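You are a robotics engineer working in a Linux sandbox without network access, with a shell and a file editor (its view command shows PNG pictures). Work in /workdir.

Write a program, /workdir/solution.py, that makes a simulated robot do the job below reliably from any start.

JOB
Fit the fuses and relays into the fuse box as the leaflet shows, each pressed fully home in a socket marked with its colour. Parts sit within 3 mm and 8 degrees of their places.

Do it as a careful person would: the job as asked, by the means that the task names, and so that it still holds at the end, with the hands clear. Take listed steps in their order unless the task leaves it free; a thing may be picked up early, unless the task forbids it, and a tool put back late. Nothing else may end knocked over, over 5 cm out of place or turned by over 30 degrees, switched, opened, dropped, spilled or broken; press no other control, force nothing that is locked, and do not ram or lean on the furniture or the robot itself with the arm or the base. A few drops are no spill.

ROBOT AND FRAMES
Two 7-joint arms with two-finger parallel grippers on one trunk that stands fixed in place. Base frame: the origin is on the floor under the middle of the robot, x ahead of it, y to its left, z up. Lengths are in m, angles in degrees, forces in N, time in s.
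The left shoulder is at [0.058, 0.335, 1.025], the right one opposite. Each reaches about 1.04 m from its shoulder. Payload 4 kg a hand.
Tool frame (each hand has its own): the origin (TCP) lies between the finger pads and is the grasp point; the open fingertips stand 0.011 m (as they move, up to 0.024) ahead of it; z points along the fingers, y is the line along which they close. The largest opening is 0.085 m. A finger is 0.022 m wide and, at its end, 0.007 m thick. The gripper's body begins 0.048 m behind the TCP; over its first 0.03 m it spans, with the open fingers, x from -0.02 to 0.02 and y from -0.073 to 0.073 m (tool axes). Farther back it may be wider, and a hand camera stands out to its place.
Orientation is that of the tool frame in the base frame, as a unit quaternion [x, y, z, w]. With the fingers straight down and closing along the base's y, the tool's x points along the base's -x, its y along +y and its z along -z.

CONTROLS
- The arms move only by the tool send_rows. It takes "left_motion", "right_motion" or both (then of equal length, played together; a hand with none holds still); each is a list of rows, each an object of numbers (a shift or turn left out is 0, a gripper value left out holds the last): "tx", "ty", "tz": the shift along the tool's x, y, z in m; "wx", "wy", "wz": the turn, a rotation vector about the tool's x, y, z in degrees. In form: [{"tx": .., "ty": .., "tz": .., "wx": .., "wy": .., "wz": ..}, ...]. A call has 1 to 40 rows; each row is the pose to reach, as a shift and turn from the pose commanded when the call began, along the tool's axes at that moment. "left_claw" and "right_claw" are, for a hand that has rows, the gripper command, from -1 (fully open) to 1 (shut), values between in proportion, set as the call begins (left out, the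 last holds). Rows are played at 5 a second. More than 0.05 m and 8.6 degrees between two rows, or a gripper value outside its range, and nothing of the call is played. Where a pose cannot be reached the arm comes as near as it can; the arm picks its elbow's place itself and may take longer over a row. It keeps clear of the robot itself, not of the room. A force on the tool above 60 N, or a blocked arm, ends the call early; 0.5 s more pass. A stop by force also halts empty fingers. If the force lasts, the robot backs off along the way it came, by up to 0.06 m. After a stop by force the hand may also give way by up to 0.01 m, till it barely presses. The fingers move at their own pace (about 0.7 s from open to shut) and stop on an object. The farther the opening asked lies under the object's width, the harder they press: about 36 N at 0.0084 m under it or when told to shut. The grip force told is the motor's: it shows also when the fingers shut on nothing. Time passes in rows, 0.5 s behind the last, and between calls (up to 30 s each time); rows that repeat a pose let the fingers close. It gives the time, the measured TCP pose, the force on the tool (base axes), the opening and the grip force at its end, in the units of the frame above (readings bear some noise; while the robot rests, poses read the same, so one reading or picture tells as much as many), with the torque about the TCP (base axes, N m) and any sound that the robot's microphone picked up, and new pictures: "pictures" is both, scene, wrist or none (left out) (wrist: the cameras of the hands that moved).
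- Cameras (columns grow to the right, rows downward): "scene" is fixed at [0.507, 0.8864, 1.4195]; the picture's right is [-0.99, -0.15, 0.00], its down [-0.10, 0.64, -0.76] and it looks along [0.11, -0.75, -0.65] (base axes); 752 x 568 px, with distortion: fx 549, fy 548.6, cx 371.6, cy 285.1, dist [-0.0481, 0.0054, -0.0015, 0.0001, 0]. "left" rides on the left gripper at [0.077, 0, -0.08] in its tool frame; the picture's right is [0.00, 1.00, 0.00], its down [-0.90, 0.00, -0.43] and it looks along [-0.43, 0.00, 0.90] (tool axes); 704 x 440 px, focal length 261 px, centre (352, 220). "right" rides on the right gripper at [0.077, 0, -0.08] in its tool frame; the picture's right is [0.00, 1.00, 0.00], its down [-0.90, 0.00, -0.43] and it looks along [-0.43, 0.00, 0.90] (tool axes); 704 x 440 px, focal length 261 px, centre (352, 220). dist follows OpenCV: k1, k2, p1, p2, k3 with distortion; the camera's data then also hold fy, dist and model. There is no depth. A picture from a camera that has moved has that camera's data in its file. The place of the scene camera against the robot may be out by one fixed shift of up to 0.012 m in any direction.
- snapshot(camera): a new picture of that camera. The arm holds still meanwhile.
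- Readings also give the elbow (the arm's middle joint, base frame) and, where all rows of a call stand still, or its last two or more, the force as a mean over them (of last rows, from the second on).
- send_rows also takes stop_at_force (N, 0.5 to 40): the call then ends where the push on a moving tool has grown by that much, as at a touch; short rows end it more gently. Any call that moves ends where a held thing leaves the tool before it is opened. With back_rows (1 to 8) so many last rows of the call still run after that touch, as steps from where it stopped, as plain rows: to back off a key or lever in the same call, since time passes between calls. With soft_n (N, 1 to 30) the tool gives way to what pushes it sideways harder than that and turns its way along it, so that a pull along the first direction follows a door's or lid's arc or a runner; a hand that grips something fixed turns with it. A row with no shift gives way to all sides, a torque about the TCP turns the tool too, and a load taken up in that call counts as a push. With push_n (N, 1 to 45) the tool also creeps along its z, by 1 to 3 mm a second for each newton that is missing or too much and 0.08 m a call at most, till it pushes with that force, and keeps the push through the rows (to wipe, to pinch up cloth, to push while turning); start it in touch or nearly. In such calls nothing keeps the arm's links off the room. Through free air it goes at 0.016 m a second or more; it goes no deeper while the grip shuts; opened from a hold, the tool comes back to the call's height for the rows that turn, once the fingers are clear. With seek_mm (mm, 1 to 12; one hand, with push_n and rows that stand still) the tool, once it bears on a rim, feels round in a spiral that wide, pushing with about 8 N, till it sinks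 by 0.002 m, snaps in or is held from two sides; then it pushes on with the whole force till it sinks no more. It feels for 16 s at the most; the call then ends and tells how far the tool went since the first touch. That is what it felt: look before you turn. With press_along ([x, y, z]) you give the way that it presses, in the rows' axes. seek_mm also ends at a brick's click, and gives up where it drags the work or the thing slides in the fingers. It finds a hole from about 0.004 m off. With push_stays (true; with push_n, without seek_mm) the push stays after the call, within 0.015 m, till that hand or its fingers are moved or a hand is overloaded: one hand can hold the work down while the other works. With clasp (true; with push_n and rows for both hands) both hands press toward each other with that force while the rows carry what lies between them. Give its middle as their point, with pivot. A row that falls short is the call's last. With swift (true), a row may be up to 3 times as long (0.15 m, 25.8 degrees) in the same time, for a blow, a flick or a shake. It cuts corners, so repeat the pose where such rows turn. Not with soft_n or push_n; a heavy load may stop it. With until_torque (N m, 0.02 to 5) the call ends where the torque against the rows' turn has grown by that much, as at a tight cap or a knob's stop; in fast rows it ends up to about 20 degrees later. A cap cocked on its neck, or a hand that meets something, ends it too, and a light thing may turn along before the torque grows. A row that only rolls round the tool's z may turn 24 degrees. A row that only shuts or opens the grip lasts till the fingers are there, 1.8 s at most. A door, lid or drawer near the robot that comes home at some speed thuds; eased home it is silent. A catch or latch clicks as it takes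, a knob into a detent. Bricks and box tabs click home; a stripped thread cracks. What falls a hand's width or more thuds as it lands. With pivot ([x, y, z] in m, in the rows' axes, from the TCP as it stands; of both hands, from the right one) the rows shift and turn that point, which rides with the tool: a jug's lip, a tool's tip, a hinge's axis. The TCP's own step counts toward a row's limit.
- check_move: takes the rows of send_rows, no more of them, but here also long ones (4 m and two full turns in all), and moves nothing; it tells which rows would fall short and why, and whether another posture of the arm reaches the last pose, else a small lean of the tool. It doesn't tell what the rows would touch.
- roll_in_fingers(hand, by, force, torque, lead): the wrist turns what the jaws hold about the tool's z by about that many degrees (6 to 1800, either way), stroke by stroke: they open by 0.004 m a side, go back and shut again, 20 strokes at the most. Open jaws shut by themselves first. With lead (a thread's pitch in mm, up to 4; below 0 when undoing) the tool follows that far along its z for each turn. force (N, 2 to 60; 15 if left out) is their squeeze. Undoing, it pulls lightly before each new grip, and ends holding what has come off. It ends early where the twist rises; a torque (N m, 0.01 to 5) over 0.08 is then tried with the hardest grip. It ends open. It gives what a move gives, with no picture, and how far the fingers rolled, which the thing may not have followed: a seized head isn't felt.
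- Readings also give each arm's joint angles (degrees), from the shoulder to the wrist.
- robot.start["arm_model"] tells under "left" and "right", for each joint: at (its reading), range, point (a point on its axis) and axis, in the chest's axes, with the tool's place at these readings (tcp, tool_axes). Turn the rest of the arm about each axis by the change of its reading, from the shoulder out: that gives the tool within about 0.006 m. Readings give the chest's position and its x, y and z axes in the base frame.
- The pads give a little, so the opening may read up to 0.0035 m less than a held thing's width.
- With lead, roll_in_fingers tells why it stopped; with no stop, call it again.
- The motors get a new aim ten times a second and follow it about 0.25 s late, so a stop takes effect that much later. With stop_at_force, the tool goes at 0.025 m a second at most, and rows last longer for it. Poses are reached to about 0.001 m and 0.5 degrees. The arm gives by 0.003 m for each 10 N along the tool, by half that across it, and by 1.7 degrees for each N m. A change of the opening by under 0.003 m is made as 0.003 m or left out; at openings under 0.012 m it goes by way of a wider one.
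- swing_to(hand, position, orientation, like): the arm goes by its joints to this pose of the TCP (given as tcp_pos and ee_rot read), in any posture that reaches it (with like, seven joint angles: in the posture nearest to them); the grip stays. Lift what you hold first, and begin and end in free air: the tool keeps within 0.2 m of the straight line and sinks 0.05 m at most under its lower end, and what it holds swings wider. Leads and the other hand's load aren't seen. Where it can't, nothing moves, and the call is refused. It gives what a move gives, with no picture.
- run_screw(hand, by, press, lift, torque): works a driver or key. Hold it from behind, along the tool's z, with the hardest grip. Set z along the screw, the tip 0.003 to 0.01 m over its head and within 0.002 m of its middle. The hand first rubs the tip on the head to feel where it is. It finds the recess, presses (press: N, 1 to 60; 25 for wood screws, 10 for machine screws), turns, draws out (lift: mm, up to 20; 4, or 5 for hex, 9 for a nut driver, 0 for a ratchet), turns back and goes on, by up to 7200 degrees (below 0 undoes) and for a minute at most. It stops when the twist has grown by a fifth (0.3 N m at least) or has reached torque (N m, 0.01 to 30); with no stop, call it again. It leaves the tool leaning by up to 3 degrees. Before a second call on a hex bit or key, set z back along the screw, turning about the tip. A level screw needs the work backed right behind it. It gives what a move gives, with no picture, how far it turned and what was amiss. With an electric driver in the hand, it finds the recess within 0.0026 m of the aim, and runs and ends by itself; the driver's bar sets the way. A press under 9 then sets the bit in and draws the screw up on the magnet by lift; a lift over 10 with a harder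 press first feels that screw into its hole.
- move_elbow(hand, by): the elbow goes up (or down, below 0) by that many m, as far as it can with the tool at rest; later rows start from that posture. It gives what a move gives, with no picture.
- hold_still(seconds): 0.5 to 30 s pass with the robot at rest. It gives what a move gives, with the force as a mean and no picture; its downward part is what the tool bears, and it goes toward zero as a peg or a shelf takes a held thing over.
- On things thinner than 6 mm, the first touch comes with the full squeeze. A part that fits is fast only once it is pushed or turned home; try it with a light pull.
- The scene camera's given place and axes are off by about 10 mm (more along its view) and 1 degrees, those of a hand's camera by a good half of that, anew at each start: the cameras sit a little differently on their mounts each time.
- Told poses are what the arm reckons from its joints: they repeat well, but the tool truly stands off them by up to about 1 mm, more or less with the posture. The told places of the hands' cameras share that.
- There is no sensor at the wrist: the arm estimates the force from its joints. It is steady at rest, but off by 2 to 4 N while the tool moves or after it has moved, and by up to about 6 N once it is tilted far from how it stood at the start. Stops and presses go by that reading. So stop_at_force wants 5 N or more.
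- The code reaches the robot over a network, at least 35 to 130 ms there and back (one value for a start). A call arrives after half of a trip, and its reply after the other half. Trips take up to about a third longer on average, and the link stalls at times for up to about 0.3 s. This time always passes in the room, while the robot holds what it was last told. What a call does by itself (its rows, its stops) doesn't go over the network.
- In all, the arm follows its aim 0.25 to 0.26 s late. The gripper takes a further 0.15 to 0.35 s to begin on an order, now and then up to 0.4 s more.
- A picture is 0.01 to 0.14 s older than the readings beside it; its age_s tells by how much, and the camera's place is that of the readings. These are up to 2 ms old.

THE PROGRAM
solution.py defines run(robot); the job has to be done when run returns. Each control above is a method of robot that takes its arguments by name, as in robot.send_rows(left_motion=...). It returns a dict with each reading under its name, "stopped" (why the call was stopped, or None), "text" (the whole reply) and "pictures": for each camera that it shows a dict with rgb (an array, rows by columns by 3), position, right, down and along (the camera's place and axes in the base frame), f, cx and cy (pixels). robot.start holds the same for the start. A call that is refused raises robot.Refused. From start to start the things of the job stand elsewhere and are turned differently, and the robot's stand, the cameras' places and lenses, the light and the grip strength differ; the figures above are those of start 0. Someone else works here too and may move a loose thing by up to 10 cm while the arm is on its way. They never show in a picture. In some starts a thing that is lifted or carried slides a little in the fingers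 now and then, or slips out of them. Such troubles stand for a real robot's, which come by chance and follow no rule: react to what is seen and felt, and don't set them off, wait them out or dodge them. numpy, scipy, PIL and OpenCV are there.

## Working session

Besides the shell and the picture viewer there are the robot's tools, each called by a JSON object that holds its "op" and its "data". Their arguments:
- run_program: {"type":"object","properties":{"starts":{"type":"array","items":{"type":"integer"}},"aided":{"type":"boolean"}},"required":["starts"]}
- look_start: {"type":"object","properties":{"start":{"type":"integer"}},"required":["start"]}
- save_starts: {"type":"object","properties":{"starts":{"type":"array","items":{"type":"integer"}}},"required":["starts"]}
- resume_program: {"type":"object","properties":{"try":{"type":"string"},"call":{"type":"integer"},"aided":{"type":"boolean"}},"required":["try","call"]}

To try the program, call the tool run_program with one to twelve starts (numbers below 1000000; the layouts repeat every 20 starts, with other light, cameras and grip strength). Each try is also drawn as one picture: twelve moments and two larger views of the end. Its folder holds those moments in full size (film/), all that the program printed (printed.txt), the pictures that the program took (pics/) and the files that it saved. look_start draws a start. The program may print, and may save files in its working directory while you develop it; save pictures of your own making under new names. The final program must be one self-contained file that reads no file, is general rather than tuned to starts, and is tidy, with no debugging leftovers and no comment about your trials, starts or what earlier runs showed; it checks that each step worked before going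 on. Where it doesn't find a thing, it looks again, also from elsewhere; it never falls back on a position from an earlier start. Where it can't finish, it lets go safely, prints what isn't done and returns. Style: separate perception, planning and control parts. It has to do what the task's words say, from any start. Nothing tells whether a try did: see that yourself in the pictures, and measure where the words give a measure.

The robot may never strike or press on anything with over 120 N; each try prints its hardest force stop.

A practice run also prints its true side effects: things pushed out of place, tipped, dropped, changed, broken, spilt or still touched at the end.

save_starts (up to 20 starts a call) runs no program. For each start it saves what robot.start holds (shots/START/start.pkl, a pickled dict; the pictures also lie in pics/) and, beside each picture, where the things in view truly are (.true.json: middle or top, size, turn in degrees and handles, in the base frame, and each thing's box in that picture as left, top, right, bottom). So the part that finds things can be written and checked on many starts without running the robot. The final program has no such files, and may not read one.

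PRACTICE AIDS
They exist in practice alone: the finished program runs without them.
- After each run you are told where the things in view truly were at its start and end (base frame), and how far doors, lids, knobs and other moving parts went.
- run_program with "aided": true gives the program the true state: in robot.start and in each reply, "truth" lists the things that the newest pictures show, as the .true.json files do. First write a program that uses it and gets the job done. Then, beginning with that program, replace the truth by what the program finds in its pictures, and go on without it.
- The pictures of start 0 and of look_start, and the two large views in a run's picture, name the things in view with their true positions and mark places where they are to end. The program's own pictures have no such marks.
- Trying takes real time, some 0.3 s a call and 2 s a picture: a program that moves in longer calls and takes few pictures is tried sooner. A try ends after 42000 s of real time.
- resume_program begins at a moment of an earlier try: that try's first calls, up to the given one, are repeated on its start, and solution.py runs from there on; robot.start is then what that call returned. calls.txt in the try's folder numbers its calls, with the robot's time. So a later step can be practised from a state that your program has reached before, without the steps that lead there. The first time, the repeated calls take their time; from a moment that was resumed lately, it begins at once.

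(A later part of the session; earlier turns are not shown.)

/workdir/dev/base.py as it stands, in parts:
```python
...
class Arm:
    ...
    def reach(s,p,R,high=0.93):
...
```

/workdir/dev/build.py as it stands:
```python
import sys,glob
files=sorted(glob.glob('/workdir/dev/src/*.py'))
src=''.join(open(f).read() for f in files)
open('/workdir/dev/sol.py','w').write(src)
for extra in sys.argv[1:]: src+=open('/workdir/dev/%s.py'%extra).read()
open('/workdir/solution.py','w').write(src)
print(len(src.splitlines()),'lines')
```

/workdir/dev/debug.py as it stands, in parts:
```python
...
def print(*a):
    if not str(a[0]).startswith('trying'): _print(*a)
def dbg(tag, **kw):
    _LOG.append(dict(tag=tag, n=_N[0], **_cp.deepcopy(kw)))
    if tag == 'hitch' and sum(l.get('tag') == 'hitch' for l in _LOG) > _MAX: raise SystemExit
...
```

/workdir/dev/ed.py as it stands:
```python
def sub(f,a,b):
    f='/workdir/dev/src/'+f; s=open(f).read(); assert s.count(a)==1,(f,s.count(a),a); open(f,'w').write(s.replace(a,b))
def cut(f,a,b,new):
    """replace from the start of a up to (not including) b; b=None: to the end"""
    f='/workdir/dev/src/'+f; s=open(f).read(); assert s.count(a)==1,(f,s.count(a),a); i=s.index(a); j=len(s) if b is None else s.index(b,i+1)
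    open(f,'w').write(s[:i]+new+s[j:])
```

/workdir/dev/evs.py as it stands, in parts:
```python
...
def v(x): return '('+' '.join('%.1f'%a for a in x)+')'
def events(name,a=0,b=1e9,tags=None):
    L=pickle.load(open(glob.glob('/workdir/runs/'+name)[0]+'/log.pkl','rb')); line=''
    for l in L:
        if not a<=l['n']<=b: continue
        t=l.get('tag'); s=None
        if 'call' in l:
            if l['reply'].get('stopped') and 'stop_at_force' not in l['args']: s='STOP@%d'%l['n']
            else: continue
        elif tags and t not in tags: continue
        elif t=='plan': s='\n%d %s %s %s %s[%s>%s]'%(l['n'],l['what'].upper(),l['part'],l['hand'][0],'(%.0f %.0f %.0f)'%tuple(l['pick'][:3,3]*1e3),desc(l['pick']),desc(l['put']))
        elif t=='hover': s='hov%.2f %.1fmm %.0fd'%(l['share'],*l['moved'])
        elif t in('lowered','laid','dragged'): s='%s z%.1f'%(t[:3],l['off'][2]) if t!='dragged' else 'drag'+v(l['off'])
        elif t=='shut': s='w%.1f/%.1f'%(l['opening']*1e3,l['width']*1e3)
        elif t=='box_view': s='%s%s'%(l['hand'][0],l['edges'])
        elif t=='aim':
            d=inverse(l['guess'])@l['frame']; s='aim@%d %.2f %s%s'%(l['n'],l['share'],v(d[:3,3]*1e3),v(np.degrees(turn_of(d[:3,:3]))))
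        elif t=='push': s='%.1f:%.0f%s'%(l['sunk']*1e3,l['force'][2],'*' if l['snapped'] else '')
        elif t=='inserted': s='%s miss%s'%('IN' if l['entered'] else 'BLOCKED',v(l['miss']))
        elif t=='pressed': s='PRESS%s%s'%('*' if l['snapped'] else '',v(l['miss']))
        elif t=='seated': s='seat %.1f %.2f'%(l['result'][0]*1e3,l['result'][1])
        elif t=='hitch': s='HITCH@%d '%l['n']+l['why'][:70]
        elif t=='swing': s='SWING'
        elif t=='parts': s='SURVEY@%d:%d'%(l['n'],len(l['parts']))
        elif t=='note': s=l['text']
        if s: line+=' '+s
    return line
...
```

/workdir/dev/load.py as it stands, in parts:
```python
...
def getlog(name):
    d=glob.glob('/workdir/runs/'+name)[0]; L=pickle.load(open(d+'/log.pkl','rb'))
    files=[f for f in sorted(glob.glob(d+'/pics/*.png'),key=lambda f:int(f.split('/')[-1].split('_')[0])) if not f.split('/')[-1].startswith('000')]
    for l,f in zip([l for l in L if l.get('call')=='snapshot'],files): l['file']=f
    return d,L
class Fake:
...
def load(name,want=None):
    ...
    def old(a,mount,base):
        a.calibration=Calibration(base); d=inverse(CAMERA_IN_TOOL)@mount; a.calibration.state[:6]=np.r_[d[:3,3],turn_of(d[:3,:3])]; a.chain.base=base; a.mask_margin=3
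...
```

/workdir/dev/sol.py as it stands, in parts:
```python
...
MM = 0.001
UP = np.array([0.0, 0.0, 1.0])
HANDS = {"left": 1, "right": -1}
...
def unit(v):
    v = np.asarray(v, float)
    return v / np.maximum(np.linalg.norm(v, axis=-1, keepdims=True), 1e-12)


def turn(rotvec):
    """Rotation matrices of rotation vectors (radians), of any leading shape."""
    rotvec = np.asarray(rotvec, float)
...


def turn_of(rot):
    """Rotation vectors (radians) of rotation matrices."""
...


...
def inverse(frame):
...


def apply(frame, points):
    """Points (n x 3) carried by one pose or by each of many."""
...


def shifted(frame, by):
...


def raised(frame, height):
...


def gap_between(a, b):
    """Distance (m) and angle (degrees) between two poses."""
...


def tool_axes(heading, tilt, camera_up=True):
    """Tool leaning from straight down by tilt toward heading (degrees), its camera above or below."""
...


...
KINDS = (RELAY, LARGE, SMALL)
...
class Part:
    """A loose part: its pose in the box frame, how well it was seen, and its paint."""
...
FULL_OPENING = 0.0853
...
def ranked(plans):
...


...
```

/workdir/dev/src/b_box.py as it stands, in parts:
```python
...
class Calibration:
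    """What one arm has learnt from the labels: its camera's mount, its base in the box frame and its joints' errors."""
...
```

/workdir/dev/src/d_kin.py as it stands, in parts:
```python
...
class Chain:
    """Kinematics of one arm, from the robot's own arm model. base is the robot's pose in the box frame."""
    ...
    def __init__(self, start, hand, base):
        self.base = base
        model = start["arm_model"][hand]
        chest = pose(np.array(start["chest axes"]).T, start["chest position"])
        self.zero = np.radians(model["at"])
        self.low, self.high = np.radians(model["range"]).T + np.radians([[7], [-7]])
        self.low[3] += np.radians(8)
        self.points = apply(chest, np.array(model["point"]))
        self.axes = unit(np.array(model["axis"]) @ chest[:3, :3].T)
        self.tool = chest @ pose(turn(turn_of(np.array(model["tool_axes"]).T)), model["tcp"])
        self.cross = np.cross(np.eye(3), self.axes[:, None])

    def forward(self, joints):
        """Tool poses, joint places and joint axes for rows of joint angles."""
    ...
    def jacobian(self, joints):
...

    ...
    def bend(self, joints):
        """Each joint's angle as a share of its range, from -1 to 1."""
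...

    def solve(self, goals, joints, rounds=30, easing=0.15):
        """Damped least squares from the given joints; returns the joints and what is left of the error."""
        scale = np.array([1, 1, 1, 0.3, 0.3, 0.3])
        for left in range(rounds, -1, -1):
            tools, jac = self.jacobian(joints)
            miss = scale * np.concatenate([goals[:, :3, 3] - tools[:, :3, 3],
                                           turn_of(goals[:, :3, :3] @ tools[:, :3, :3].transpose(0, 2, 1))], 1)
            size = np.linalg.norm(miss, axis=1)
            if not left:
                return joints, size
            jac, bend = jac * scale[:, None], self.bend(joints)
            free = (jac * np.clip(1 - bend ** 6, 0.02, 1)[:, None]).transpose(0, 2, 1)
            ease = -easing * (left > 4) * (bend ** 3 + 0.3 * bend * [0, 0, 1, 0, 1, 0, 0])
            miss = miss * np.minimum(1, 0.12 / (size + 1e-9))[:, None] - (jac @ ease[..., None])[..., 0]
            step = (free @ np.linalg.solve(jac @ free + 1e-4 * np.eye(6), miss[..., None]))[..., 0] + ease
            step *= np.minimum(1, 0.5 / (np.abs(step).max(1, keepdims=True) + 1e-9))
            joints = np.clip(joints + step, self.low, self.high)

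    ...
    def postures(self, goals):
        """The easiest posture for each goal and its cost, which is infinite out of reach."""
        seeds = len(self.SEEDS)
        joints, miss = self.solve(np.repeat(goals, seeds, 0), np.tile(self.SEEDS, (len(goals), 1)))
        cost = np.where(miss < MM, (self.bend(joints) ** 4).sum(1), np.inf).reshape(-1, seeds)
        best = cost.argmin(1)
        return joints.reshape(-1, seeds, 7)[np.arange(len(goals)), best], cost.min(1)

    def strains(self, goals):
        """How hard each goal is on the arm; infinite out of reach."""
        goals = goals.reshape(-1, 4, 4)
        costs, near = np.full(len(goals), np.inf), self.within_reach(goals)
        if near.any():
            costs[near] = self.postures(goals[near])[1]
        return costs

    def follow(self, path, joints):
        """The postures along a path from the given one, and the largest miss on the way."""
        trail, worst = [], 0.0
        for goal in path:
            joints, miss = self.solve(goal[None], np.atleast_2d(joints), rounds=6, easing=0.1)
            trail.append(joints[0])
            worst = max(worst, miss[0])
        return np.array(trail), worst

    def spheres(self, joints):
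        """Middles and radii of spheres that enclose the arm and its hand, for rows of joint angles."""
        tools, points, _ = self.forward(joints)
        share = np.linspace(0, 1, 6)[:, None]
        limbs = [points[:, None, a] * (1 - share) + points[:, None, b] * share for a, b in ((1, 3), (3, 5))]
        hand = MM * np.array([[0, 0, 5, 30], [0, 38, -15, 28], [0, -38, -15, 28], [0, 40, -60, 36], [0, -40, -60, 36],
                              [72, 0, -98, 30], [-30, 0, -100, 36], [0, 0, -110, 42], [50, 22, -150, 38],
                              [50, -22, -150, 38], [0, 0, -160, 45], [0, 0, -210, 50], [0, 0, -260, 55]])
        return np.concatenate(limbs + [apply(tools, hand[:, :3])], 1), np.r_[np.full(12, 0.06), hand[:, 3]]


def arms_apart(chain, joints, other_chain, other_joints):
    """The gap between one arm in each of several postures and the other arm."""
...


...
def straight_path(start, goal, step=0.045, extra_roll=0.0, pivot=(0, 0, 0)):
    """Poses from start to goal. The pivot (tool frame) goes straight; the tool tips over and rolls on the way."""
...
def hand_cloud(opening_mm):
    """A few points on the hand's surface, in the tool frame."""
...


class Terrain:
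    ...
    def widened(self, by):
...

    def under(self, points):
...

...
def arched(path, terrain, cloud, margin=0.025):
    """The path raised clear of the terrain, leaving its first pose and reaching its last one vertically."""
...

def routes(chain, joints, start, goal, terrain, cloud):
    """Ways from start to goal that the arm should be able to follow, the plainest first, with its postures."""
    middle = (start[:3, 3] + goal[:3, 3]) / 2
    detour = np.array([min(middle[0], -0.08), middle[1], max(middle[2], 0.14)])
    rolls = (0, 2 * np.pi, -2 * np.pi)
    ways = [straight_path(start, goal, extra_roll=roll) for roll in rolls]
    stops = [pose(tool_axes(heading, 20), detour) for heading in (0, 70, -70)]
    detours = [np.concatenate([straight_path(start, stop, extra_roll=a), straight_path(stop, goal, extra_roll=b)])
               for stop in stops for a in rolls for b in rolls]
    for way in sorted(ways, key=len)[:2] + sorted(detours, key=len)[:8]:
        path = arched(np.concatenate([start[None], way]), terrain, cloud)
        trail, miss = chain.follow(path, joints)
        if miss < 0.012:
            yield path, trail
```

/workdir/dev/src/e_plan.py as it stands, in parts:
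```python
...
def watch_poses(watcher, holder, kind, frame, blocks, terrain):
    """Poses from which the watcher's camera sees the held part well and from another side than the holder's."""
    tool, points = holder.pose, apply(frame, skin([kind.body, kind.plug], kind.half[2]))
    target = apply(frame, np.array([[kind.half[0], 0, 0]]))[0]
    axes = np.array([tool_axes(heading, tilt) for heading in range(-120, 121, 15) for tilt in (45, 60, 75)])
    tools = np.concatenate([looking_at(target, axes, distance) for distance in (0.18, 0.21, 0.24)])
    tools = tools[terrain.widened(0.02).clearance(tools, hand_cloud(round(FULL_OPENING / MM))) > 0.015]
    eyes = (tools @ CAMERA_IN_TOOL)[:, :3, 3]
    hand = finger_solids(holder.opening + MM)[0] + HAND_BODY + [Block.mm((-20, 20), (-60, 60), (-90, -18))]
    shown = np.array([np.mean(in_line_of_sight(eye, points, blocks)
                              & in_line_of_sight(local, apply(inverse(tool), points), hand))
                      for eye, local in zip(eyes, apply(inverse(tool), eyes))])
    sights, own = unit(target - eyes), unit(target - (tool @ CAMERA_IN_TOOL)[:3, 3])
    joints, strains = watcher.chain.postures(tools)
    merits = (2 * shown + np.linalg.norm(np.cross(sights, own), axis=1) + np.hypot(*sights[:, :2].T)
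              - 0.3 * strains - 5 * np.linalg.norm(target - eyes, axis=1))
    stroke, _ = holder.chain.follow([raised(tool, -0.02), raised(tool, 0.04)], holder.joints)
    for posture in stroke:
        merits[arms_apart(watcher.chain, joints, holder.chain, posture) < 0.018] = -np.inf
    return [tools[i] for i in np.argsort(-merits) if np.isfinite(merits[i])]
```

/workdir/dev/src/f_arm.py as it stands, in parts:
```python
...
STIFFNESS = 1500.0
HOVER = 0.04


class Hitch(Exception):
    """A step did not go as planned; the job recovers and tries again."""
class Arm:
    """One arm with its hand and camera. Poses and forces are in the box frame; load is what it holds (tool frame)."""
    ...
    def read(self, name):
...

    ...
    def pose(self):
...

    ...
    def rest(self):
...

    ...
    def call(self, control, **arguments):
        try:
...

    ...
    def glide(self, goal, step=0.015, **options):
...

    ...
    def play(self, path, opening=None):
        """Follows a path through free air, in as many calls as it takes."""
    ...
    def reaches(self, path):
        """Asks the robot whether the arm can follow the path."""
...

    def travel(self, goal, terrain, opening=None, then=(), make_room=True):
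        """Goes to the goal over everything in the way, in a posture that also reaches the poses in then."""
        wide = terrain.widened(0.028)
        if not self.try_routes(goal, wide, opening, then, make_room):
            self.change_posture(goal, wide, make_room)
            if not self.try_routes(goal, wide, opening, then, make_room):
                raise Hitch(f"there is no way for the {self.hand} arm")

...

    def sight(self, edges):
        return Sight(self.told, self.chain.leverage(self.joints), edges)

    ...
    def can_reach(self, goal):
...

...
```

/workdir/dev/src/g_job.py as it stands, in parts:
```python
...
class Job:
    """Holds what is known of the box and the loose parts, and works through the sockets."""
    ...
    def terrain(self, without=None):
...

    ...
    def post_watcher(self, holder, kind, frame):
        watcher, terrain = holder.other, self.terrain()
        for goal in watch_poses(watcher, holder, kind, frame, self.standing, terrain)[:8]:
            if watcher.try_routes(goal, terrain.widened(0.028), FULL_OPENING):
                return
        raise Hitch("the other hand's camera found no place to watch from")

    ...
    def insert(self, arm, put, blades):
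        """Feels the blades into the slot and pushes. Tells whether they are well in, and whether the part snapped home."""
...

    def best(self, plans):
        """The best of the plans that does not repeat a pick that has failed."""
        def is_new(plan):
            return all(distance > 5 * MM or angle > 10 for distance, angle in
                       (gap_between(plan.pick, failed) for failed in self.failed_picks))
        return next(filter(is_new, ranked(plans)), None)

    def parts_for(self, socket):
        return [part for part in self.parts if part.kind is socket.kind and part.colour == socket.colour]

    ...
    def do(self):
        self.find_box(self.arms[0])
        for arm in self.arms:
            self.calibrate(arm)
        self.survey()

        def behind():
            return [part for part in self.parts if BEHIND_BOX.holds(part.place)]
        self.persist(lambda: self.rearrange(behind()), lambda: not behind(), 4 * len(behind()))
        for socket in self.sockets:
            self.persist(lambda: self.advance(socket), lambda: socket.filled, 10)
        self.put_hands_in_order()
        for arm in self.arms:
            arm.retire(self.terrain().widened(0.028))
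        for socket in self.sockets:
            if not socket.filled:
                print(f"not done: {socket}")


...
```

```bash
cd /workdir && cat > /tmp/p.py <<'E'
import sys; sys.path.insert(0,'/workdir/dev')
from load import *
for name in sys.argv[1:]:
    d,L=getlog(name); cur=[]; kind=None
    for l in L:
        t=l.get('tag')
        if t=='aim': kind=l['kind']; cur=[]
        if t=='push': cur.append('[%.1f %.1f %.1f|%.0f %.0f %.0f t%.1f]'%(*l['off'],*l['force'],l['turn']))
        if t=='inserted' and kind=='fuse': print(l['n'],'IN ' if l['entered'] else 'BLK',l['miss'][:2],' '.join(cur[:3]+cur[3:][-1:]))
E
python3 /tmp/p.py 013_start4 013_start9 012_start0
```

```text
491 IN  [0.  0.1] [0.5 0.2 -3.1|-1 2 5 t0.3] [0.5 0.2 -3.3|-3 2 11 t0.4] [-0.2 -0.1 -4.5|-2 1 13 t0.4] [-0.6 -0.3 -8.3|1 -1 12 t0.3]
526 BLK [0.8 0.4] [0.5 0.1 -2.1|-3 1 7 t0.4]
533 BLK [0.5 1.2] [0.6 -0.2 -2.6|-1 2 6 t0.3]
544 IN  [ 0.1 -0.7] [0.6 0.1 -2.8|-1 1 5 t0.3] [0.5 0.3 -3.1|-2 2 10 t0.4] [0.4 0.4 -3.2|-3 2 14 t0.8] [-0.3 0.3 -8.7|-2 1 18 t0.4]
565 BLK [0.7 0.1] [0.4 0.1 -2.4|-1 2 7 t0.4]
572 BLK [0.9 1.4] [0.5 0.4 -2.5|-2 0 5 t0.3]
579 BLK [ 0.7 -0.6] [0.5 0.5 -2.5|-1 1 5 t0.2]
586 BLK [0.2 0.2] [0.8 -0.1 -2.0|-2 1 5 t0.3]
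621 BLK [0.7 0.2] [0.2 0.2 -2.3|-1 2 6 t0.4]
628 BLK [0.3 1.5] [-0.1 0.2 -2.5|-2 1 6 t0.2]
635 BLK [ 0.3 -1.9] [0.4 -0.3 -2.1|-1 0 6 t0.1]
642 BLK [ 0.6 -0.5] [0.4 -0.2 -2.1|-2 -1 7 t0.5]
691 IN  [-0.3  0.2] [0.7 0.0 -2.9|-2 2 6 t0.3] [0.5 -0.1 -3.0|-3 2 10 t0.6] [0.6 0.1 -3.1|-0 1 13 t0.5] [0.0 0.0 -8.5|2 -1 20 t0.2]
726 BLK [ 0.5 -0.2] [0.4 0.2 -2.2|-2 2 7 t0.7]
733 BLK [0.7 1.2] [0.9 0.2 -2.4|-2 1 6 t0.3]
744 IN  [-0.7 -1.4] [0.8 -0.2 -2.8|-2 2 8 t0.4] [0.4 0.0 -2.9|-0 1 10 t0.7] [0.6 -0.3 -2.8|-3 2 16 t0.2] [-1.0 0.1 -8.4|-1 0 18 t0.5]
782 IN  [-0.6 -0.2] [0.4 0.2 -2.7|-1 1 7 t0.6] [0.5 0.5 -2.9|-2 1 11 t0.7] [0.1 0.2 -3.4|-3 3 16 t0.4] [-0.6 0.1 -8.0|0 -1 14 t0.2]
831 IN  [ 0.5 -0.2] [0.4 -0.5 -3.4|-0 0 6 t0.7] [0.7 0.0 -4.1|-2 -1 12 t0.4] [0.6 0.0 -4.1|-2 -1 15 t0.3] [0.1 -0.3 -9.0|-0 -0 18 t0.3]
1454 BLK [-0.2  4.3] [-0.1 0.1 -0.1|-2 1 9 t0.4]
1461 BLK [-0.5  4.1] [-0.0 0.1 0.0|-3 2 8 t0.2]
1468 BLK [-0.7  1.2] [0.1 0.0 -2.0|-3 0 9 t0.4]
1475 BLK [ 0.3 -0.8] [0.2 0.5 -2.7|-0 0 6 t0.4]
1509 BLK [0.9 0.5] [0.6 -0.4 -2.3|0 1 5 t0.4]
1520 IN  [0.2 0.3] [0.8 0.3 -3.1|-1 0 6 t0.4] [1.1 0.0 -3.7|-2 1 11 t0.5] [0.7 -0.1 -3.8|-3 2 16 t0.3] [0.4 0.2 -8.5|-2 0 19 t0.4]
1621 BLK [-0.3 -4.5] [0.4 -1.5 -2.1|-0 -1 4 t0.4]
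1682 BLK [ 0.5 -1. ] [1.2 -0.9 -1.3|-2 1 9 t0.6]
1689 BLK [ 0.4 -0.1] [0.3 -0.2 -1.8|-3 -0 7 t0.4]
1706 IN  [0.  0.7] [-0.2 0.1 -7.5|0 1 -0 t0.1] [0.1 0.3 -7.8|-1 1 5 t0.3] [-0.0 0.4 -8.0|-1 1 9 t0.6] [0.2 0.1 -8.3|-0 1 49 t0.4]
1775 BLK [-3.4 -3.8] [-0.0 0.0 -0.2|-4 1 9 t0.4]
1782 BLK [-2.2 -5.3] [-0.1 -0.1 -0.4|-4 0 10 t0.6]
1789 BLK [-2.9 -4.2] [-0.1 -0.0 -0.2|-4 1 9 t0.6]
1796 BLK [-2.4 -5.1] [0.0 -0.2 -0.0|-3 1 10 t0.5]
1842 BLK [1.3 0.9] [0.7 0.3 -0.2|-4 2 11 t0.7]
1849 BLK [1.4 0.7] [0.6 0.7 -0.3|-2 2 8 t0.7]
1856 BLK [ 1.7 -0.7] [-0.2 -0.0 -0.2|-4 1 10 t0.5]
1863 BLK [-3.  -3.3] [-0.0 0.1 -0.1|-3 1 9 t0.4]
1912 BLK [-1.6 -1.8] [-0.0 0.1 0.0|-4 1 9 t0.5]
1919 BLK [-2.9 -2.6] [-0.0 0.0 -0.1|1 2 6 t0.4]
1926 BLK [-2.8 -3.3] [-0.3 0.3 -0.3|-3 1 9 t0.5]
1933 BLK [-2.4 -3.8] [-0.0 0.0 -0.1|1 2 5 t0.7]
2026 BLK [1.5 1.9] [0.1 -0.3 -0.3|-3 1 8 t0.4]
2033 BLK [1.2 2. ] [-0.1 0.1 -0.3|-4 2 9 t0.5]
2040 BLK [3.  0.9] [-0.1 -0.0 -0.3|-5 2 10 t0.3]
2047 BLK [4.1 2.7] [-0.1 0.1 -0.2|-4 1 8 t0.4]
2098 BLK [ 0.4 -1.1] [0.3 -0.9 -1.5|-1 0 7 t0.4]
2114 IN  [0.1 2.2] [-0.0 0.3 -3.1|-0 1 5 t0.3] [-0.0 0.5 -3.2|-2 1 10 t0.5] [-0.1 0.5 -3.2|0 -0 15 t0.7] [0.6 2.8 -5.5|-0 -0 48 t0.6]
2153 BLK [ 0.3 -0.4] [0.4 -0.1 -2.7|-0 1 5 t0.5]
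2160 BLK [-0.   0.5] [-0.2 1.3 -1.2|-3 1 8 t0.5]
2170 IN  [1.  1.3] [0.5 0.3 -4.2|-1 0 4 t0.3] [0.4 0.2 -5.3|-0 1 10 t0.4] [0.8 0.3 -6.1|1 -1 12 t0.3] [1.4 0.6 -9.2|-1 0 14 t0.3]
2225 IN  [ 1.4 -0.8] [0.2 -0.9 -3.9|-1 0 5 t0.3] [0.7 -0.9 -4.6|-1 -1 9 t0.4] [0.7 -0.7 -5.2|1 0 13 t0.5] [1.3 -1.1 -9.1|0 -1 14 t0.3]
2264 BLK [0.1 0.5] [0.6 0.1 -1.5|-2 0 9 t0.2]
2271 BLK [0.8 0.5] [0.5 0.2 -2.3|-1 2 8 t0.3]
2278 BLK [0.6 1.2] [0.5 0.0 -2.9|1 -0 5 t0.4]
2285 BLK [ 0.  -0.2] [0.2 0.0 -2.6|0 0 6 t0.4]
2323 BLK [ 0.4 -0.2] [0.6 -0.3 -1.3|-2 0 7 t0.4]
2339 IN  [-0.4  0.9] [-0.7 0.7 -7.3|1 -0 1 t0.2] [-0.3 0.6 -7.7|-2 2 7 t0.2] [-0.5 0.7 -7.8|-3 1 12 t0.6] [0.2 0.9 -7.8|-3 1 50 t0.4]
2390 BLK [2.3 3.5] [1.3 0.3 -2.0|-0 1 7 t0.4]
2397 BLK [-0.9 -2.1] [1.3 0.3 -1.4|-2 2 8 t0.3]
2407 IN  [ 0.2 -0. ] [0.2 -0.5 -4.2|-0 1 5 t0.3] [0.8 -0.4 -5.3|-0 1 9 t0.6] [0.6 -0.4 -7.3|-1 1 12 t0.5] [0.7 -0.6 -9.2|-2 1 17 t0.2]
2451 BLK [ 0.4 -0. ] [0.8 0.4 -2.7|-1 2 6 t0.3]
2460 IN  [0.4 0.2] [0.3 -0.1 -3.4|-1 2 6 t0.3] [0.4 -0.1 -4.0|-3 1 11 t0.6] [0.2 -0.3 -8.2|1 -0 12 t0.2]
2502 IN  [ 0.4 -0.4] [0.7 -0.3 -3.1|-2 1 6 t0.2] [0.7 -0.2 -4.1|-2 0 10 t0.4] [0.8 -0.2 -6.7|-1 1 11 t0.5]
```

```bash
cd /workdir
python3 - <<'E'
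import sys; sys.path.insert(0,'dev')
from ed import *
sub('d_kin.py','''        """Damped least squares from the given joints; returns the joints and what is left of the error."""''',
'''        """Damped least squares from the given joints; returns the joints and what is left of the error.

        With easing the joints also keep away from their ends.
        """''')
sub('d_kin.py','''            jac, bend = jac * scale[:, None], self.bend(joints)
''','''            jac, bend = jac * scale[:, None], self.bend(joints) * bool(easing)
''')
sub('d_kin.py','''    def solve(self, goals''','''    def strain(self, joints):
        return (self.bend(joints) ** 4).sum(-1)

    def swivel(self, joints):
        """How far the elbow has swung away from its highest place, in degrees."""
        shoulder, elbow, wrist = self.forward(joints[None])[1][0, [1, 3, 5]]
        normal, upright = (unit(np.cross(wrist - shoulder, way)) for way in (elbow - shoulder, UP))
        return np.degrees(np.arccos(np.clip(normal @ upright, -1, 1)))

    def solve(self, goals''')
sub('d_kin.py','np.where(miss < MM, (self.bend(joints) ** 4).sum(1), np.inf)','np.where(miss < MM, self.strain(joints), np.inf)')
cut('d_kin.py','    def follow(self','    def spheres','''    def follow(self, paths, joints):
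        """For each path the postures along it, with the joints moving as little as they can, and the largest miss."""
        rows = np.arange(max(map(len, paths)))
        joints, steps = np.tile(joints, (len(paths), 1)), []
        for goals in np.stack([path[np.minimum(rows, len(path) - 1)] for path in paths], 1):
            steps.append(self.solve(goals, joints, rounds=3, easing=0.0))
            joints = steps[-1][0]
        trails, misses = (np.stack(each, 1) for each in zip(*steps))
        return [trail[:len(path)] for trail, path in zip(trails, paths)], misses.max(1)

''')
cut('d_kin.py','def routes(',None,'''def routes(chain, joints, start, goals, terrain, cloud):
    """Ways from start to the first goal from which the arm can go on to the others, each with the arm's postures.

    The tool may have to roll the long way round or go by a stop, so that no joint meets its end.
    """
    def feasible(ways):
        paths = [arched(np.concatenate([start[None], way]), terrain, cloud) for way in ways]
        trails, misses = chain.follow([np.concatenate([path, goals]) for path in paths], joints)
        for path, trail, miss in zip(paths, trails, misses):
            limbs = chain.spheres(trail)[0][:, :12]
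            if miss < 0.004 and (limbs[..., 2] - terrain.under(limbs)).min() > 0.075:
                strains = chain.strain(trail)
                yield len(path) / 50 + strains[-1] + 0.3 * strains.max(), path, trail

    def rolling(a, b):
        return sorted((straight_path(a, b, extra_roll=roll) for roll in (0, 2 * np.pi, -2 * np.pi)), key=len)[:2]

    found = sorted(feasible(rolling(start, goals[0])), key=lambda route: route[0])
    plain = [route for route in found if chain.strain(route[2][-1]) < 0.9]
    yield from (route[1:] for route in plain)
    middle = (start[:3, 3] + goals[0][:3, 3]) / 2
    place = [min(middle[0], -0.02), middle[1], max(middle[2], 0.08)]
    stops = [pose(tool_axes(heading, tilt), place) for heading, tilt in ((0, 10), (70, 35), (-70, 35))]
    detours = [np.concatenate(legs) for stop in stops
               for legs in itertools.product(rolling(start, stop), rolling(stop, goals[0]))]
    others = [route for route in found if chain.strain(route[2][-1]) >= 0.9] + list(feasible(detours))
    yield from (route[1:] for route in sorted(others, key=lambda route: route[0]))
''')
sub('e_plan.py','''    stroke, _ = holder.chain.follow([raised(tool, -0.02), raised(tool, 0.04)], holder.joints)
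    for posture in stroke:''','''    for posture in holder.chain.follow([np.array([raised(tool, -0.02), raised(tool, 0.04)])], holder.joints)[0][0]:''')
cut('f_arm.py','    def travel(self','    def sight(self','''    def travel(self, goal, terrain, opening=None, then=()):
        """Goes to the goal over everything in the way, in a posture that also reaches the poses in then."""
        wide, goals = terrain.widened(BERTH), np.array([goal, *then])
        if not self.can_reach(goals):
            raise Hitch(f"the {self.hand} arm does not reach there")
        self.raise_elbow(beyond=50)
        if self.try_routes(goals, wide, opening, make_room=True):
            return
        if self.raise_elbow(beyond=10) and self.try_routes(goals, wide, opening, make_room=True):
            return
        self.change_posture(goal, wide)
        if not self.try_routes(goals, wide, opening, make_room=True):
            raise Hitch(f"there is no way for the {self.hand} arm")

    def try_routes(self, goals, wide, opening=None, make_room=False):
        """Goes to the first of the goals if there is a way; with make_room the other arm may be sent out of it."""
        widths = {round(width / MM) for width in (self.opening, opening) if width is not None}
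        cloud = np.vstack([self.load] + [hand_cloud(width) for width in widths])
        for path, trail in itertools.islice(routes(self.chain, self.joints, self.pose, goals, wide, cloud), 5):
            if make_room and not self.passes(trail):
                make_room = False
                self.other.retire(wide)
            if self.passes(trail) and self.reaches([*path, *goals[1:]]):
                self.play(path, opening)
                return True
        return False

    def passes(self, trail):
        return arms_apart(self.chain, trail, self.other.chain, self.other.joints).min() > 0.012

    def retire(self, wide):
        """Goes to its own side of the table, if there is a way."""
        if gap_between(self.pose, self.rest)[0] > 0.02 and not self.try_routes(self.rest[None], wide):
            self.raise_elbow(beyond=10)
            self.try_routes(self.rest[None], wide)

    def raise_elbow(self, beyond):
        """Brings the elbow back up if it has swung down by more than that many degrees. Tells whether it had."""
        if self.chain.swivel(self.joints) < beyond:
            return False
        dbg("note", text=f"ELBOW{self.hand[0]}{self.chain.swivel(self.joints):.0f}")
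        self.reading = self.call("move_elbow", hand=self.hand, by=0.3)
        return True

    def change_posture(self, goal, wide):
        """Swings, high over the tray, into the posture that suits the goal."""
        self.other.retire(wide)
        near, high = (pose(end[:3, :3], [min(end[0, 3], -0.06), end[1, 3], 0.18]) for end in (self.pose, goal))
        if not self.try_routes(near[None], wide):
            self.glide(raised(self.pose, max(0.18 - self.pose[2, 3], 0)), 0.04)
        like = self.chain.follow([straight_path(goal, high)], self.chain.postures(goal[None])[0])[0][0][-1]
        told = inverse(self.chain.base) @ self.chain.forward(like[None])[0][0]
        dbg("swing", hand=self.hand, goal=goal)
        self.reading = self.call("swing_to", hand=self.hand, position=told[:3, 3].tolist(),
                                 orientation=Rotation.from_matrix(told[:3, :3]).as_quat().tolist(),
                                 like=np.degrees(like).tolist())

''')
sub('f_arm.py','HOVER = 0.04\n','HOVER = 0.04\nBERTH = 0.028\n')
sub('g_job.py','watcher.try_routes(goal, terrain.widened(0.028), FULL_OPENING)','watcher.try_routes(goal[None], terrain.widened(BERTH), FULL_OPENING)')
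sub('g_job.py','''        watcher, terrain = holder.other, self.terrain()
''','''        watcher, terrain = holder.other, self.terrain()
        watcher.raise_elbow(beyond=50)
''')
sub('g_job.py','arm.retire(self.terrain().widened(0.028))','arm.retire(self.terrain().widened(BERTH))')
E
cat > dev/kinsim.py <<'E'
"""kinematic-only run of the whole job on cached finder results"""
import sys; sys.path.insert(0,'/workdir/dev')
from load import *
import evs, copy
KN={k.name:k for k in KINDS}
class Refused(Exception): pass
class Kin:
    Refused=Refused
    def __init__(s,start):
        s.start=start; s.r=dict(start); s.n=0; s.width=0; s.rows=0
        s.c={h:Chain(start,h,np.eye(4)) for h in HANDS}
        for h,c in s.c.items(): c.low,c.high=np.radians(start['arm_model'][h]['range']).T+np.radians([[1],[-1]])
        s.q={h:np.radians(start[h+'_joint angles']) for h in HANDS}; s.set()
    def set(s):
        s.r=dict(s.r); s.r['stopped']=None; s.n+=1
        for h in HANDS:
            T=s.c[h].forward(s.q[h][None])[0][0]; s.r[h+'_tcp_pos']=T[:3,3]; s.r[h+'_ee_rot']=Rotation.from_matrix(T[:3,:3]).as_quat(); s.r[h+'_joint angles']=np.degrees(s.q[h])
        return s.r
    def track(s,kw,limit):
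        h='left' if 'left_motion' in kw else 'right'; c=s.c[h]; q=s.q[h][None]; T0=c.forward(q)[0][0]; last=T0; worst=0
        assert len(kw[h+'_motion'])<=40
        for r in kw[h+'_motion']:
            G=T0@pose(turn(np.radians([r['wx'],r['wy'],r['wz']])),[r['tx'],r['ty'],r['tz']]); d,a=gap_between(last,G)
            if limit and (d>0.05 or a>8.6): raise Refused('row too long %.3f %.1f'%(d,a))
            n=int(max(d/0.025,a/4.3))+1; w=turn_of(last[:3,:3].T@G[:3,:3])
            for k in range(1,n+1): q,m=c.solve(pose(last[:3,:3]@turn(w*k/n),last[:3,3]+(G-last)[:3,3]*k/n)[None],q,2,0.0)
            last=G; worst=max(worst,m[0])
        return h,q[0],worst
    def send_rows(s,**kw):
        h,q,w=s.track(kw,True); s.q[h]=q; s.rows+=len(kw[h+'_motion']); r=s.set()
        if h+'_claw' in kw:
            o=(1-kw[h+'_claw'])/2*FULL_OPENING; r[h+'_opening']=max(o,s.width) if o<1e-6 else o; r[h+'_grasp_force']=36*(o<1e-6)
        return r
    def check_move(s,**kw):
        s.n+=1; ok=s.track(kw,False)[2]<0.006
        if not ok: sol.dbg('note',text='short')
        return {'text':'ok' if ok else 'fall short'}
    def move_elbow(s,hand,by):
        c=s.c[hand]; q=s.q[hand][None]; G=c.forward(q)[0]
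        for _ in range(100):
            _,J=c.jacobian(q); n=np.linalg.svd(J[0])[2][-1]; z=lambda q:c.forward(q)[1][0,3,2]
            q2=c.solve(G,max((q+0.04*n,q-0.04*n),key=z),2,0.0)
            if z(q2[0])<=z(q) or q2[1][0]>1e-3: break
            q=q2[0]
        s.q[hand]=q[0]; return s.set()
    def swing_to(s,hand,position,orientation,like):
        s.q[hand]=np.radians(like); return s.set()
def simulate(k):
    c=pickle.load(open(f'/workdir/dev/cache/{k}.pkl','rb')); old,_=load(c['name'],want=[]); rb=Kin(old.arms[0].robot.start); rb.start=rb.r
    LOG=[]; sol.dbg=lambda tag,**kw: LOG.append(dict(tag=tag,n=rb.n,**copy.deepcopy(kw))); sol.print=lambda *a:None if a[0].startswith('try') else print(*a)
    class J(Job):
        def find_box(s,arm):
            for a,o in zip(s.arms,old.arms): a.calibration=Calibration(o.chain.base); a.chain.base=o.chain.base
        def calibrate(s,arm): pass
        def survey(s,*a):
            if not s.parts and not s.surveys: s.parts=[Part(KN[n],f,q,p,col) for n,f,q,p,col in c['parts']]
            s.surveys+=1
        def take(s,plan): rb.width=plan.width; Job.take(s,plan); rb.width=0
        def drag(s,plan):
            rb.width=0; Job.drag(s,plan); plan.part.frame=shifted(plan.part.frame,(plan.put-plan.pick)[:3,3])
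        def box_view(s,arm): return None
        def aim(s,socket): return s.in_hand.put
        def insert(s,arm,put,*a): arm.glide(put); return True,True
        def inspect(s,*a): pass
    Arm.look=lambda s:None; sol.relocate=lambda p,v:(p.frame,1.0); sol.paint=lambda *a:0
    t=time.time(); job=J(rb); job.do()
    return job,LOG,rb,time.time()-t
if __name__=='__main__':
    verbose='-v' in sys.argv
    for k in [int(a) for a in sys.argv[1:] if a!='-v']:
        job,LOG,rb,t=simulate(k); N=lambda f:sum(map(f,LOG))
        print('start',k,'cpu %.0f calls %d rows %d'%(t,rb.n,rb.rows),'moves',N(lambda l:l.get('what')=='move'),'drags',N(lambda l:l.get('what')=='drag'),'swings',N(lambda l:l['tag']=='swing'),'elbows',N(lambda l:'ELBOW' in l.get('text','')),'short',N(lambda l:'short' in l.get('text','')),'hitches',[l['why'][-25:] for l in LOG if l['tag']=='hitch'],flush=True)
        if verbose: print(evs.lines([l for l in LOG if l['tag'] in('plan','note','swing','hitch')]))
E
python3 - <<'E'
s=open('/workdir/dev/evs.py').read()
s=s.replace("""def events(name,a=0,b=1e9,tags=None):
    L=pickle.load(open(glob.glob('/workdir/runs/'+name)[0]+'/log.pkl','rb')); line=''
""","""def events(name,a=0,b=1e9,tags=None): return lines(pickle.load(open(glob.glob('/workdir/runs/'+name)[0]+'/log.pkl','rb')),a,b,tags)
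def lines(L,a=0,b=1e9,tags=None):
    line=''
""")
open('/workdir/dev/evs.py','w').write(s)
E
python3 dev/build.py debug; export OMP_NUM_THREADS=1 OPENBLAS_NUM_THREADS=1; (python3 dev/kinsim.py 0 -v > /tmp/a.txt 2>&1 & python3 dev/kinsim.py 4 > /tmp/b.txt 2>&1; wait); cat /tmp/a.txt /tmp/b.txt
```

```text
2070 lines
not done: yellow fuse (step 4)
not done: yellow fuse (step 5)
start 0 cpu 59 calls 450 rows 2374 moves 32 drags 0 swings 5 elbows 23 short 0 hitches [' arm does not reach there', ' arm does not reach there', ' arm does not reach there', ' arm does not reach there', ' arm does not reach there', ' arm does not reach there', ' arm does not reach there', ' arm does not reach there', ' arm does not reach there', ' arm does not reach there', ' arm does not reach there', ' arm does not reach there', ' arm does not reach there', ' arm does not reach there', ' arm does not reach there', ' arm does not reach there', ' arm does not reach there', ' arm does not reach there', ' arm does not reach there', ' arm does not reach there']
 
1 MOVE purple relay l (-128 -29 -15)[h-171 t2 up>h-93 t0 up] 
13 FIT purple relay l (71 248 -18)[h-30 t60 up>h0 t30 dn] ELBOWl56 
30 FIT yellow relay l (-134 -371 -15)[h-8 t49 dn>h0 t42 up] ELBOWl64 
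48 MOVE green relay r (60 -350 -15)[h135 t2 up>h-63 t0 up] 
60 FIT green relay r (55 -360 -16)[h0 t54 up>h0 t36 dn] 
77 MOVE grey relay r (-117 -208 -14)[h-166 t12 dn>h-30 t12 dn] ELBOWr67 SWING 
95 FIT grey relay l (72 -312 -16)[h-30 t54 up>h0 t36 dn] 
111 MOVE red large fuse r (111 -217 -13)[h-31 t18 dn>h120 t18 dn] ELBOWr55 
125 FIT red large fuse l (-72 -468 -23)[h-60 t60 up>h-90 t30 dn] ELBOWl57 ELBOWl23 SWING 
145 MOVE orange large fuse r (37 -238 -13)[h-31 t24 up>h-0 t24 up] ELBOWr58 
158 FIT orange large fuse r (56 -240 -18)[h-0 t60 up>h90 t30 dn] 
174 MOVE orange large fuse r (-36 -346 -16)[h71 t2 up>h-80 t0 up] 
186 FIT orange large fuse r (56 -360 -18)[h0 t60 up>h90 t30 dn] ELBOWr52 ELBOWl70 
202 FIT blue large fuse r (-197 -267 -20)[h-10 t45 up>h90 t48 dn] SWING 
221 MOVE yellow fuse l (98 193 -13)[h75 t14 up>h-0 t12 up] HITCH@221 the left arm does not reach there 
223 MOVE yellow fuse l (98 193 -13)[h75 t14 up>h-0 t12 up] HITCH@223 the left arm does not reach there 
223 MOVE yellow fuse l (98 193 -13)[h75 t14 up>h-0 t12 up] HITCH@223 the left arm does not reach there 
223 MOVE yellow fuse l (98 193 -13)[h75 t14 up>h-0 t12 up] HITCH@223 the left arm does not reach there 
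223 MOVE yellow fuse l (98 193 -13)[h75 t14 up>h-0 t12 up] HITCH@223 the left arm does not reach there 
223 MOVE yellow fuse l (98 193 -13)[h75 t14 up>h-0 t12 up] HITCH@223 the left arm does not reach there 
223 MOVE yellow fuse l (98 193 -13)[h75 t14 up>h-0 t12 up] HITCH@223 the left arm does not reach there 
223 MOVE yellow fuse l (98 193 -13)[h75 t14 up>h-0 t12 up] HITCH@223 the left arm does not reach there 
223 MOVE yellow fuse l (98 193 -13)[h75 t14 up>h-0 t12 up] HITCH@223 the left arm does not reach there 
223 MOVE yellow fuse l (98 193 -13)[h75 t14 up>h-0 t12 up] HITCH@223 the left arm does not reach there 
223 MOVE tan fuse l (-53 311 -15)[h81 t1 up>h-25 t0 up] 
235 FIT tan fuse r (-133 286 -18)[h60 t60 up>h90 t30 dn] ELBOWr73 ELBOWr53 SWING 
255 MOVE green fuse l (-1 243 -14)[h16 t2 up>h-3 t0 up] ELBOWl82 
268 FIT green fuse l (-133 246 -18)[h60 t60 up>h-90 t30 dn] ELBOWl84 
285 FIT red fuse l (98 281 -16)[h26 t56 up>h-90 t36 dn] ELBOWl63 ELBOWr75 
301 FIT blue fuse l (16 463 -21)[h64 t54 up>h-90 t36 dn] ELBOWl55 
316 MOVE green fuse l (-79 385 -14)[h86 t1 up>h-3 t0 up] 
328 FIT green fuse r (-133 366 -18)[h60 t60 up>h90 t30 dn] ELBOWl59 
345 MOVE yellow fuse l (98 193 -13)[h75 t14 up>h60 t12 up] HITCH@345 the left arm does not reach there 
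347 MOVE yellow fuse l (98 193 -13)[h75 t14 up>h60 t12 up] HITCH@347 the left arm does not reach there 
347 MOVE yellow fuse l (98 193 -13)[h75 t14 up>h60 t12 up] HITCH@347 the left arm does not reach there 
347 MOVE yellow fuse l (98 193 -13)[h75 t14 up>h60 t12 up] HITCH@347 the left arm does not reach there 
347 MOVE yellow fuse l (98 193 -13)[h75 t14 up>h60 t12 up] HITCH@347 the left arm does not reach there 
347 MOVE yellow fuse l (98 193 -13)[h75 t14 up>h60 t12 up] HITCH@347 the left arm does not reach there 
347 MOVE yellow fuse l (98 193 -13)[h75 t14 up>h60 t12 up] HITCH@347 the left arm does not reach there 
347 MOVE yellow fuse l (98 193 -13)[h75 t14 up>h60 t12 up] HITCH@347 the left arm does not reach there 
347 MOVE yellow fuse l (98 193 -13)[h75 t14 up>h60 t12 up] HITCH@347 the left arm does not reach there 
347 MOVE yellow fuse l (98 193 -13)[h75 t14 up>h60 t12 up] HITCH@347 the left arm does not reach there 
347 MOVE tan fuse l (36 445 -20)[h-137 t0 dn>h27 t0 dn] 
359 FIT tan fuse r (-125 224 -18)[h90 t60 up>h90 t30 dn] ELBOWr58 ELBOWr35 SWING 
380 MOVE blue fuse l (69 161 -15)[h122 t1 dn>h-123 t0 dn] ELBOWl101 
394 FIT blue fuse l (-133 194 -18)[h-60 t60 up>h-90 t30 dn] ELBOWl58 ELBOWl80 
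414 MOVE red fuse l (-130 47 -12)[h-150 t0 up>h-33 t0 up] 
429 FIT red fuse l (-139 32 -18)[h30 t60 up>h-90 t30 dn] ELBOWl66
start 4 cpu 36 calls 496 rows 2720 moves 15 drags 0 swings 4 elbows 18 short 0 hitches []
```

```bash
cd /workdir && python3 - <<'E'
import sys; sys.path.insert(0,'dev')
from ed import *
sub('d_kin.py','''        self.base = base
        model''','''        self.base, self.side = base, HANDS[hand]
        model''')
sub('d_kin.py','(bend ** 3 + 0.3 * bend * [0, 0, 1, 0, 1, 0, 0])','(bend ** 3 + bend * [0, 0, 2, 0, 0.2, 0, 0])')
sub('d_kin.py','''        cost = np.where(miss < MM, self.strain(joints), np.inf).reshape(-1, seeds)
''','''        cost = np.where(miss < MM, self.strain(joints) + (joints[:, 2] / 1.2) ** 2, np.inf).reshape(-1, seeds)
''')
sub('d_kin.py','''            costs[near] = self.postures(goals[near])[1]
        return costs
''','''            costs[near] = self.postures(goals[near])[1]
        across = np.maximum(-self.side * apply(inverse(self.base), goals[:, :3, 3])[:, 1], 0)
        return costs + (across / 0.27) ** 4
''')
sub('d_kin.py','"""How hard each goal is on the arm; infinite out of reach."""','"""How hard each goal is on the arm, the more so across the body; infinite out of reach."""')
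cut('g_job.py','    def best(self','    def parts_for','''    def best(self, plans):
        """The best of the plans that can be approached from above and does not repeat a pick that has failed."""
        def is_sound(plan):
            gaps = (gap_between(plan.pick, failed) for failed in self.failed_picks)
            return (all(distance > 5 * MM or angle > 10 for distance, angle in gaps)
                    and plan.arm.can_reach(raised(np.array([plan.pick, plan.put]), 1.5 * HOVER)))
        return next(filter(is_sound, ranked(plans)), None)

''')
E
python3 dev/build.py debug; export OMP_NUM_THREADS=1 OPENBLAS_NUM_THREADS=1; (timeout 560 python3 dev/kinsim.py 0 1 2 3 4 5 6 7 8 9 > /tmp/a.txt 2>&1 & timeout 560 python3 dev/kinsim.py 10 11 12 13 14 15 16 17 18 19 > /tmp/b.txt 2>&1; wait); cat /tmp/a.txt /tmp/b.txt | cut -c1-260
```

```text
2072 lines
not done: yellow relay (step 2)
not done: green relay (step 2)
start 0 cpu 87 calls 777 rows 3367 moves 14 drags 1 swings 40 elbows 21 short 0 hitches [' no way for the right arm', ' no way for the right arm', ' no way for the right arm', ' no way for the right arm', ' no way for the right arm', ' no way for the right arm
start 1 cpu 28 calls 428 rows 2401 moves 10 drags 0 swings 1 elbows 15 short 0 hitches []
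start 2 cpu 40 calls 522 rows 2794 moves 15 drags 1 swings 6 elbows 27 short 0 hitches []
not done: yellow fuse (step 5)
start 3 cpu 28 calls 421 rows 2312 moves 10 drags 1 swings 2 elbows 15 short 0 hitches []
start 4 cpu 40 calls 512 rows 2834 moves 15 drags 0 swings 4 elbows 27 short 0 hitches []
start 5 cpu 41 calls 473 rows 2521 moves 13 drags 0 swings 2 elbows 17 short 0 hitches []
not done: yellow relay (step 2)
not done: green relay (step 2)
not done: tan fuse (step 5)
start 6 cpu 82 calls 481 rows 2354 moves 12 drags 0 swings 23 elbows 25 short 0 hitches ['s no way for the left arm', 's no way for the left arm', 's no way for the left arm', 's no way for the left arm', 's no way for the left arm', 's no way for the left arm
start 7 cpu 44 calls 482 rows 2551 moves 14 drags 0 swings 3 elbows 16 short 0 hitches []
not done: grey relay (step 2)
start 10 cpu 52 calls 584 rows 3127 moves 11 drags 0 swings 1 elbows 17 short 0 hitches ['nd no place to watch from', 'nd no place to watch from', 'nd no place to watch from', 'nd no place to watch from', 'nd no place to watch from', 'nd no place to watch from
not done: purple relay (step 2)
not done: green relay (step 2)
start 11 cpu 44 calls 740 rows 4004 moves 13 drags 0 swings 0 elbows 11 short 0 hitches ['nd no place to watch from', 'nd no place to watch from', 'nd no place to watch from', 'nd no place to watch from', 'nd no place to watch from', 'nd no place to watch from
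not done: green relay (step 2)
not done: grey relay (step 2)
not done: orange large fuse (step 3)
not done: blue large fuse (step 3)
not done: blue fuse (step 5)
start 12 cpu 112 calls 907 rows 3650 moves 19 drags 0 swings 51 elbows 87 short 0 hitches [' no way for the right arm', ' no way for the right arm', ' no way for the right arm', ' no way for the right arm', ' no way for the right arm', ' no way for the right a
start 13 cpu 33 calls 432 rows 2284 moves 10 drags 0 swings 3 elbows 18 short 0 hitches []
start 14 cpu 33 calls 450 rows 2523 moves 11 drags 1 swings 2 elbows 17 short 0 hitches []
not done: green relay (step 2)
start 15 cpu 37 calls 567 rows 3155 moves 10 drags 0 swings 0 elbows 13 short 0 hitches ['nd no place to watch from', 'nd no place to watch from', 'nd no place to watch from', 'nd no place to watch from', 'nd no place to watch from', 'nd no place to watch from
start 16 cpu 35 calls 436 rows 2409 moves 10 drags 1 swings 3 elbows 17 short 0 hitches []
start 17 cpu 35 calls 453 rows 2501 moves 12 drags 0 swings 2 elbows 13 short 0 hitches []
start 18 cpu 37 calls 433 rows 2426 moves 10 drags 1 swings 1 elbows 10 short 0 hitches []
start 19 cpu 40 calls 446 rows 2384 moves 12 drags 0 swings 0 elbows 14 short 0 hitches []
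```

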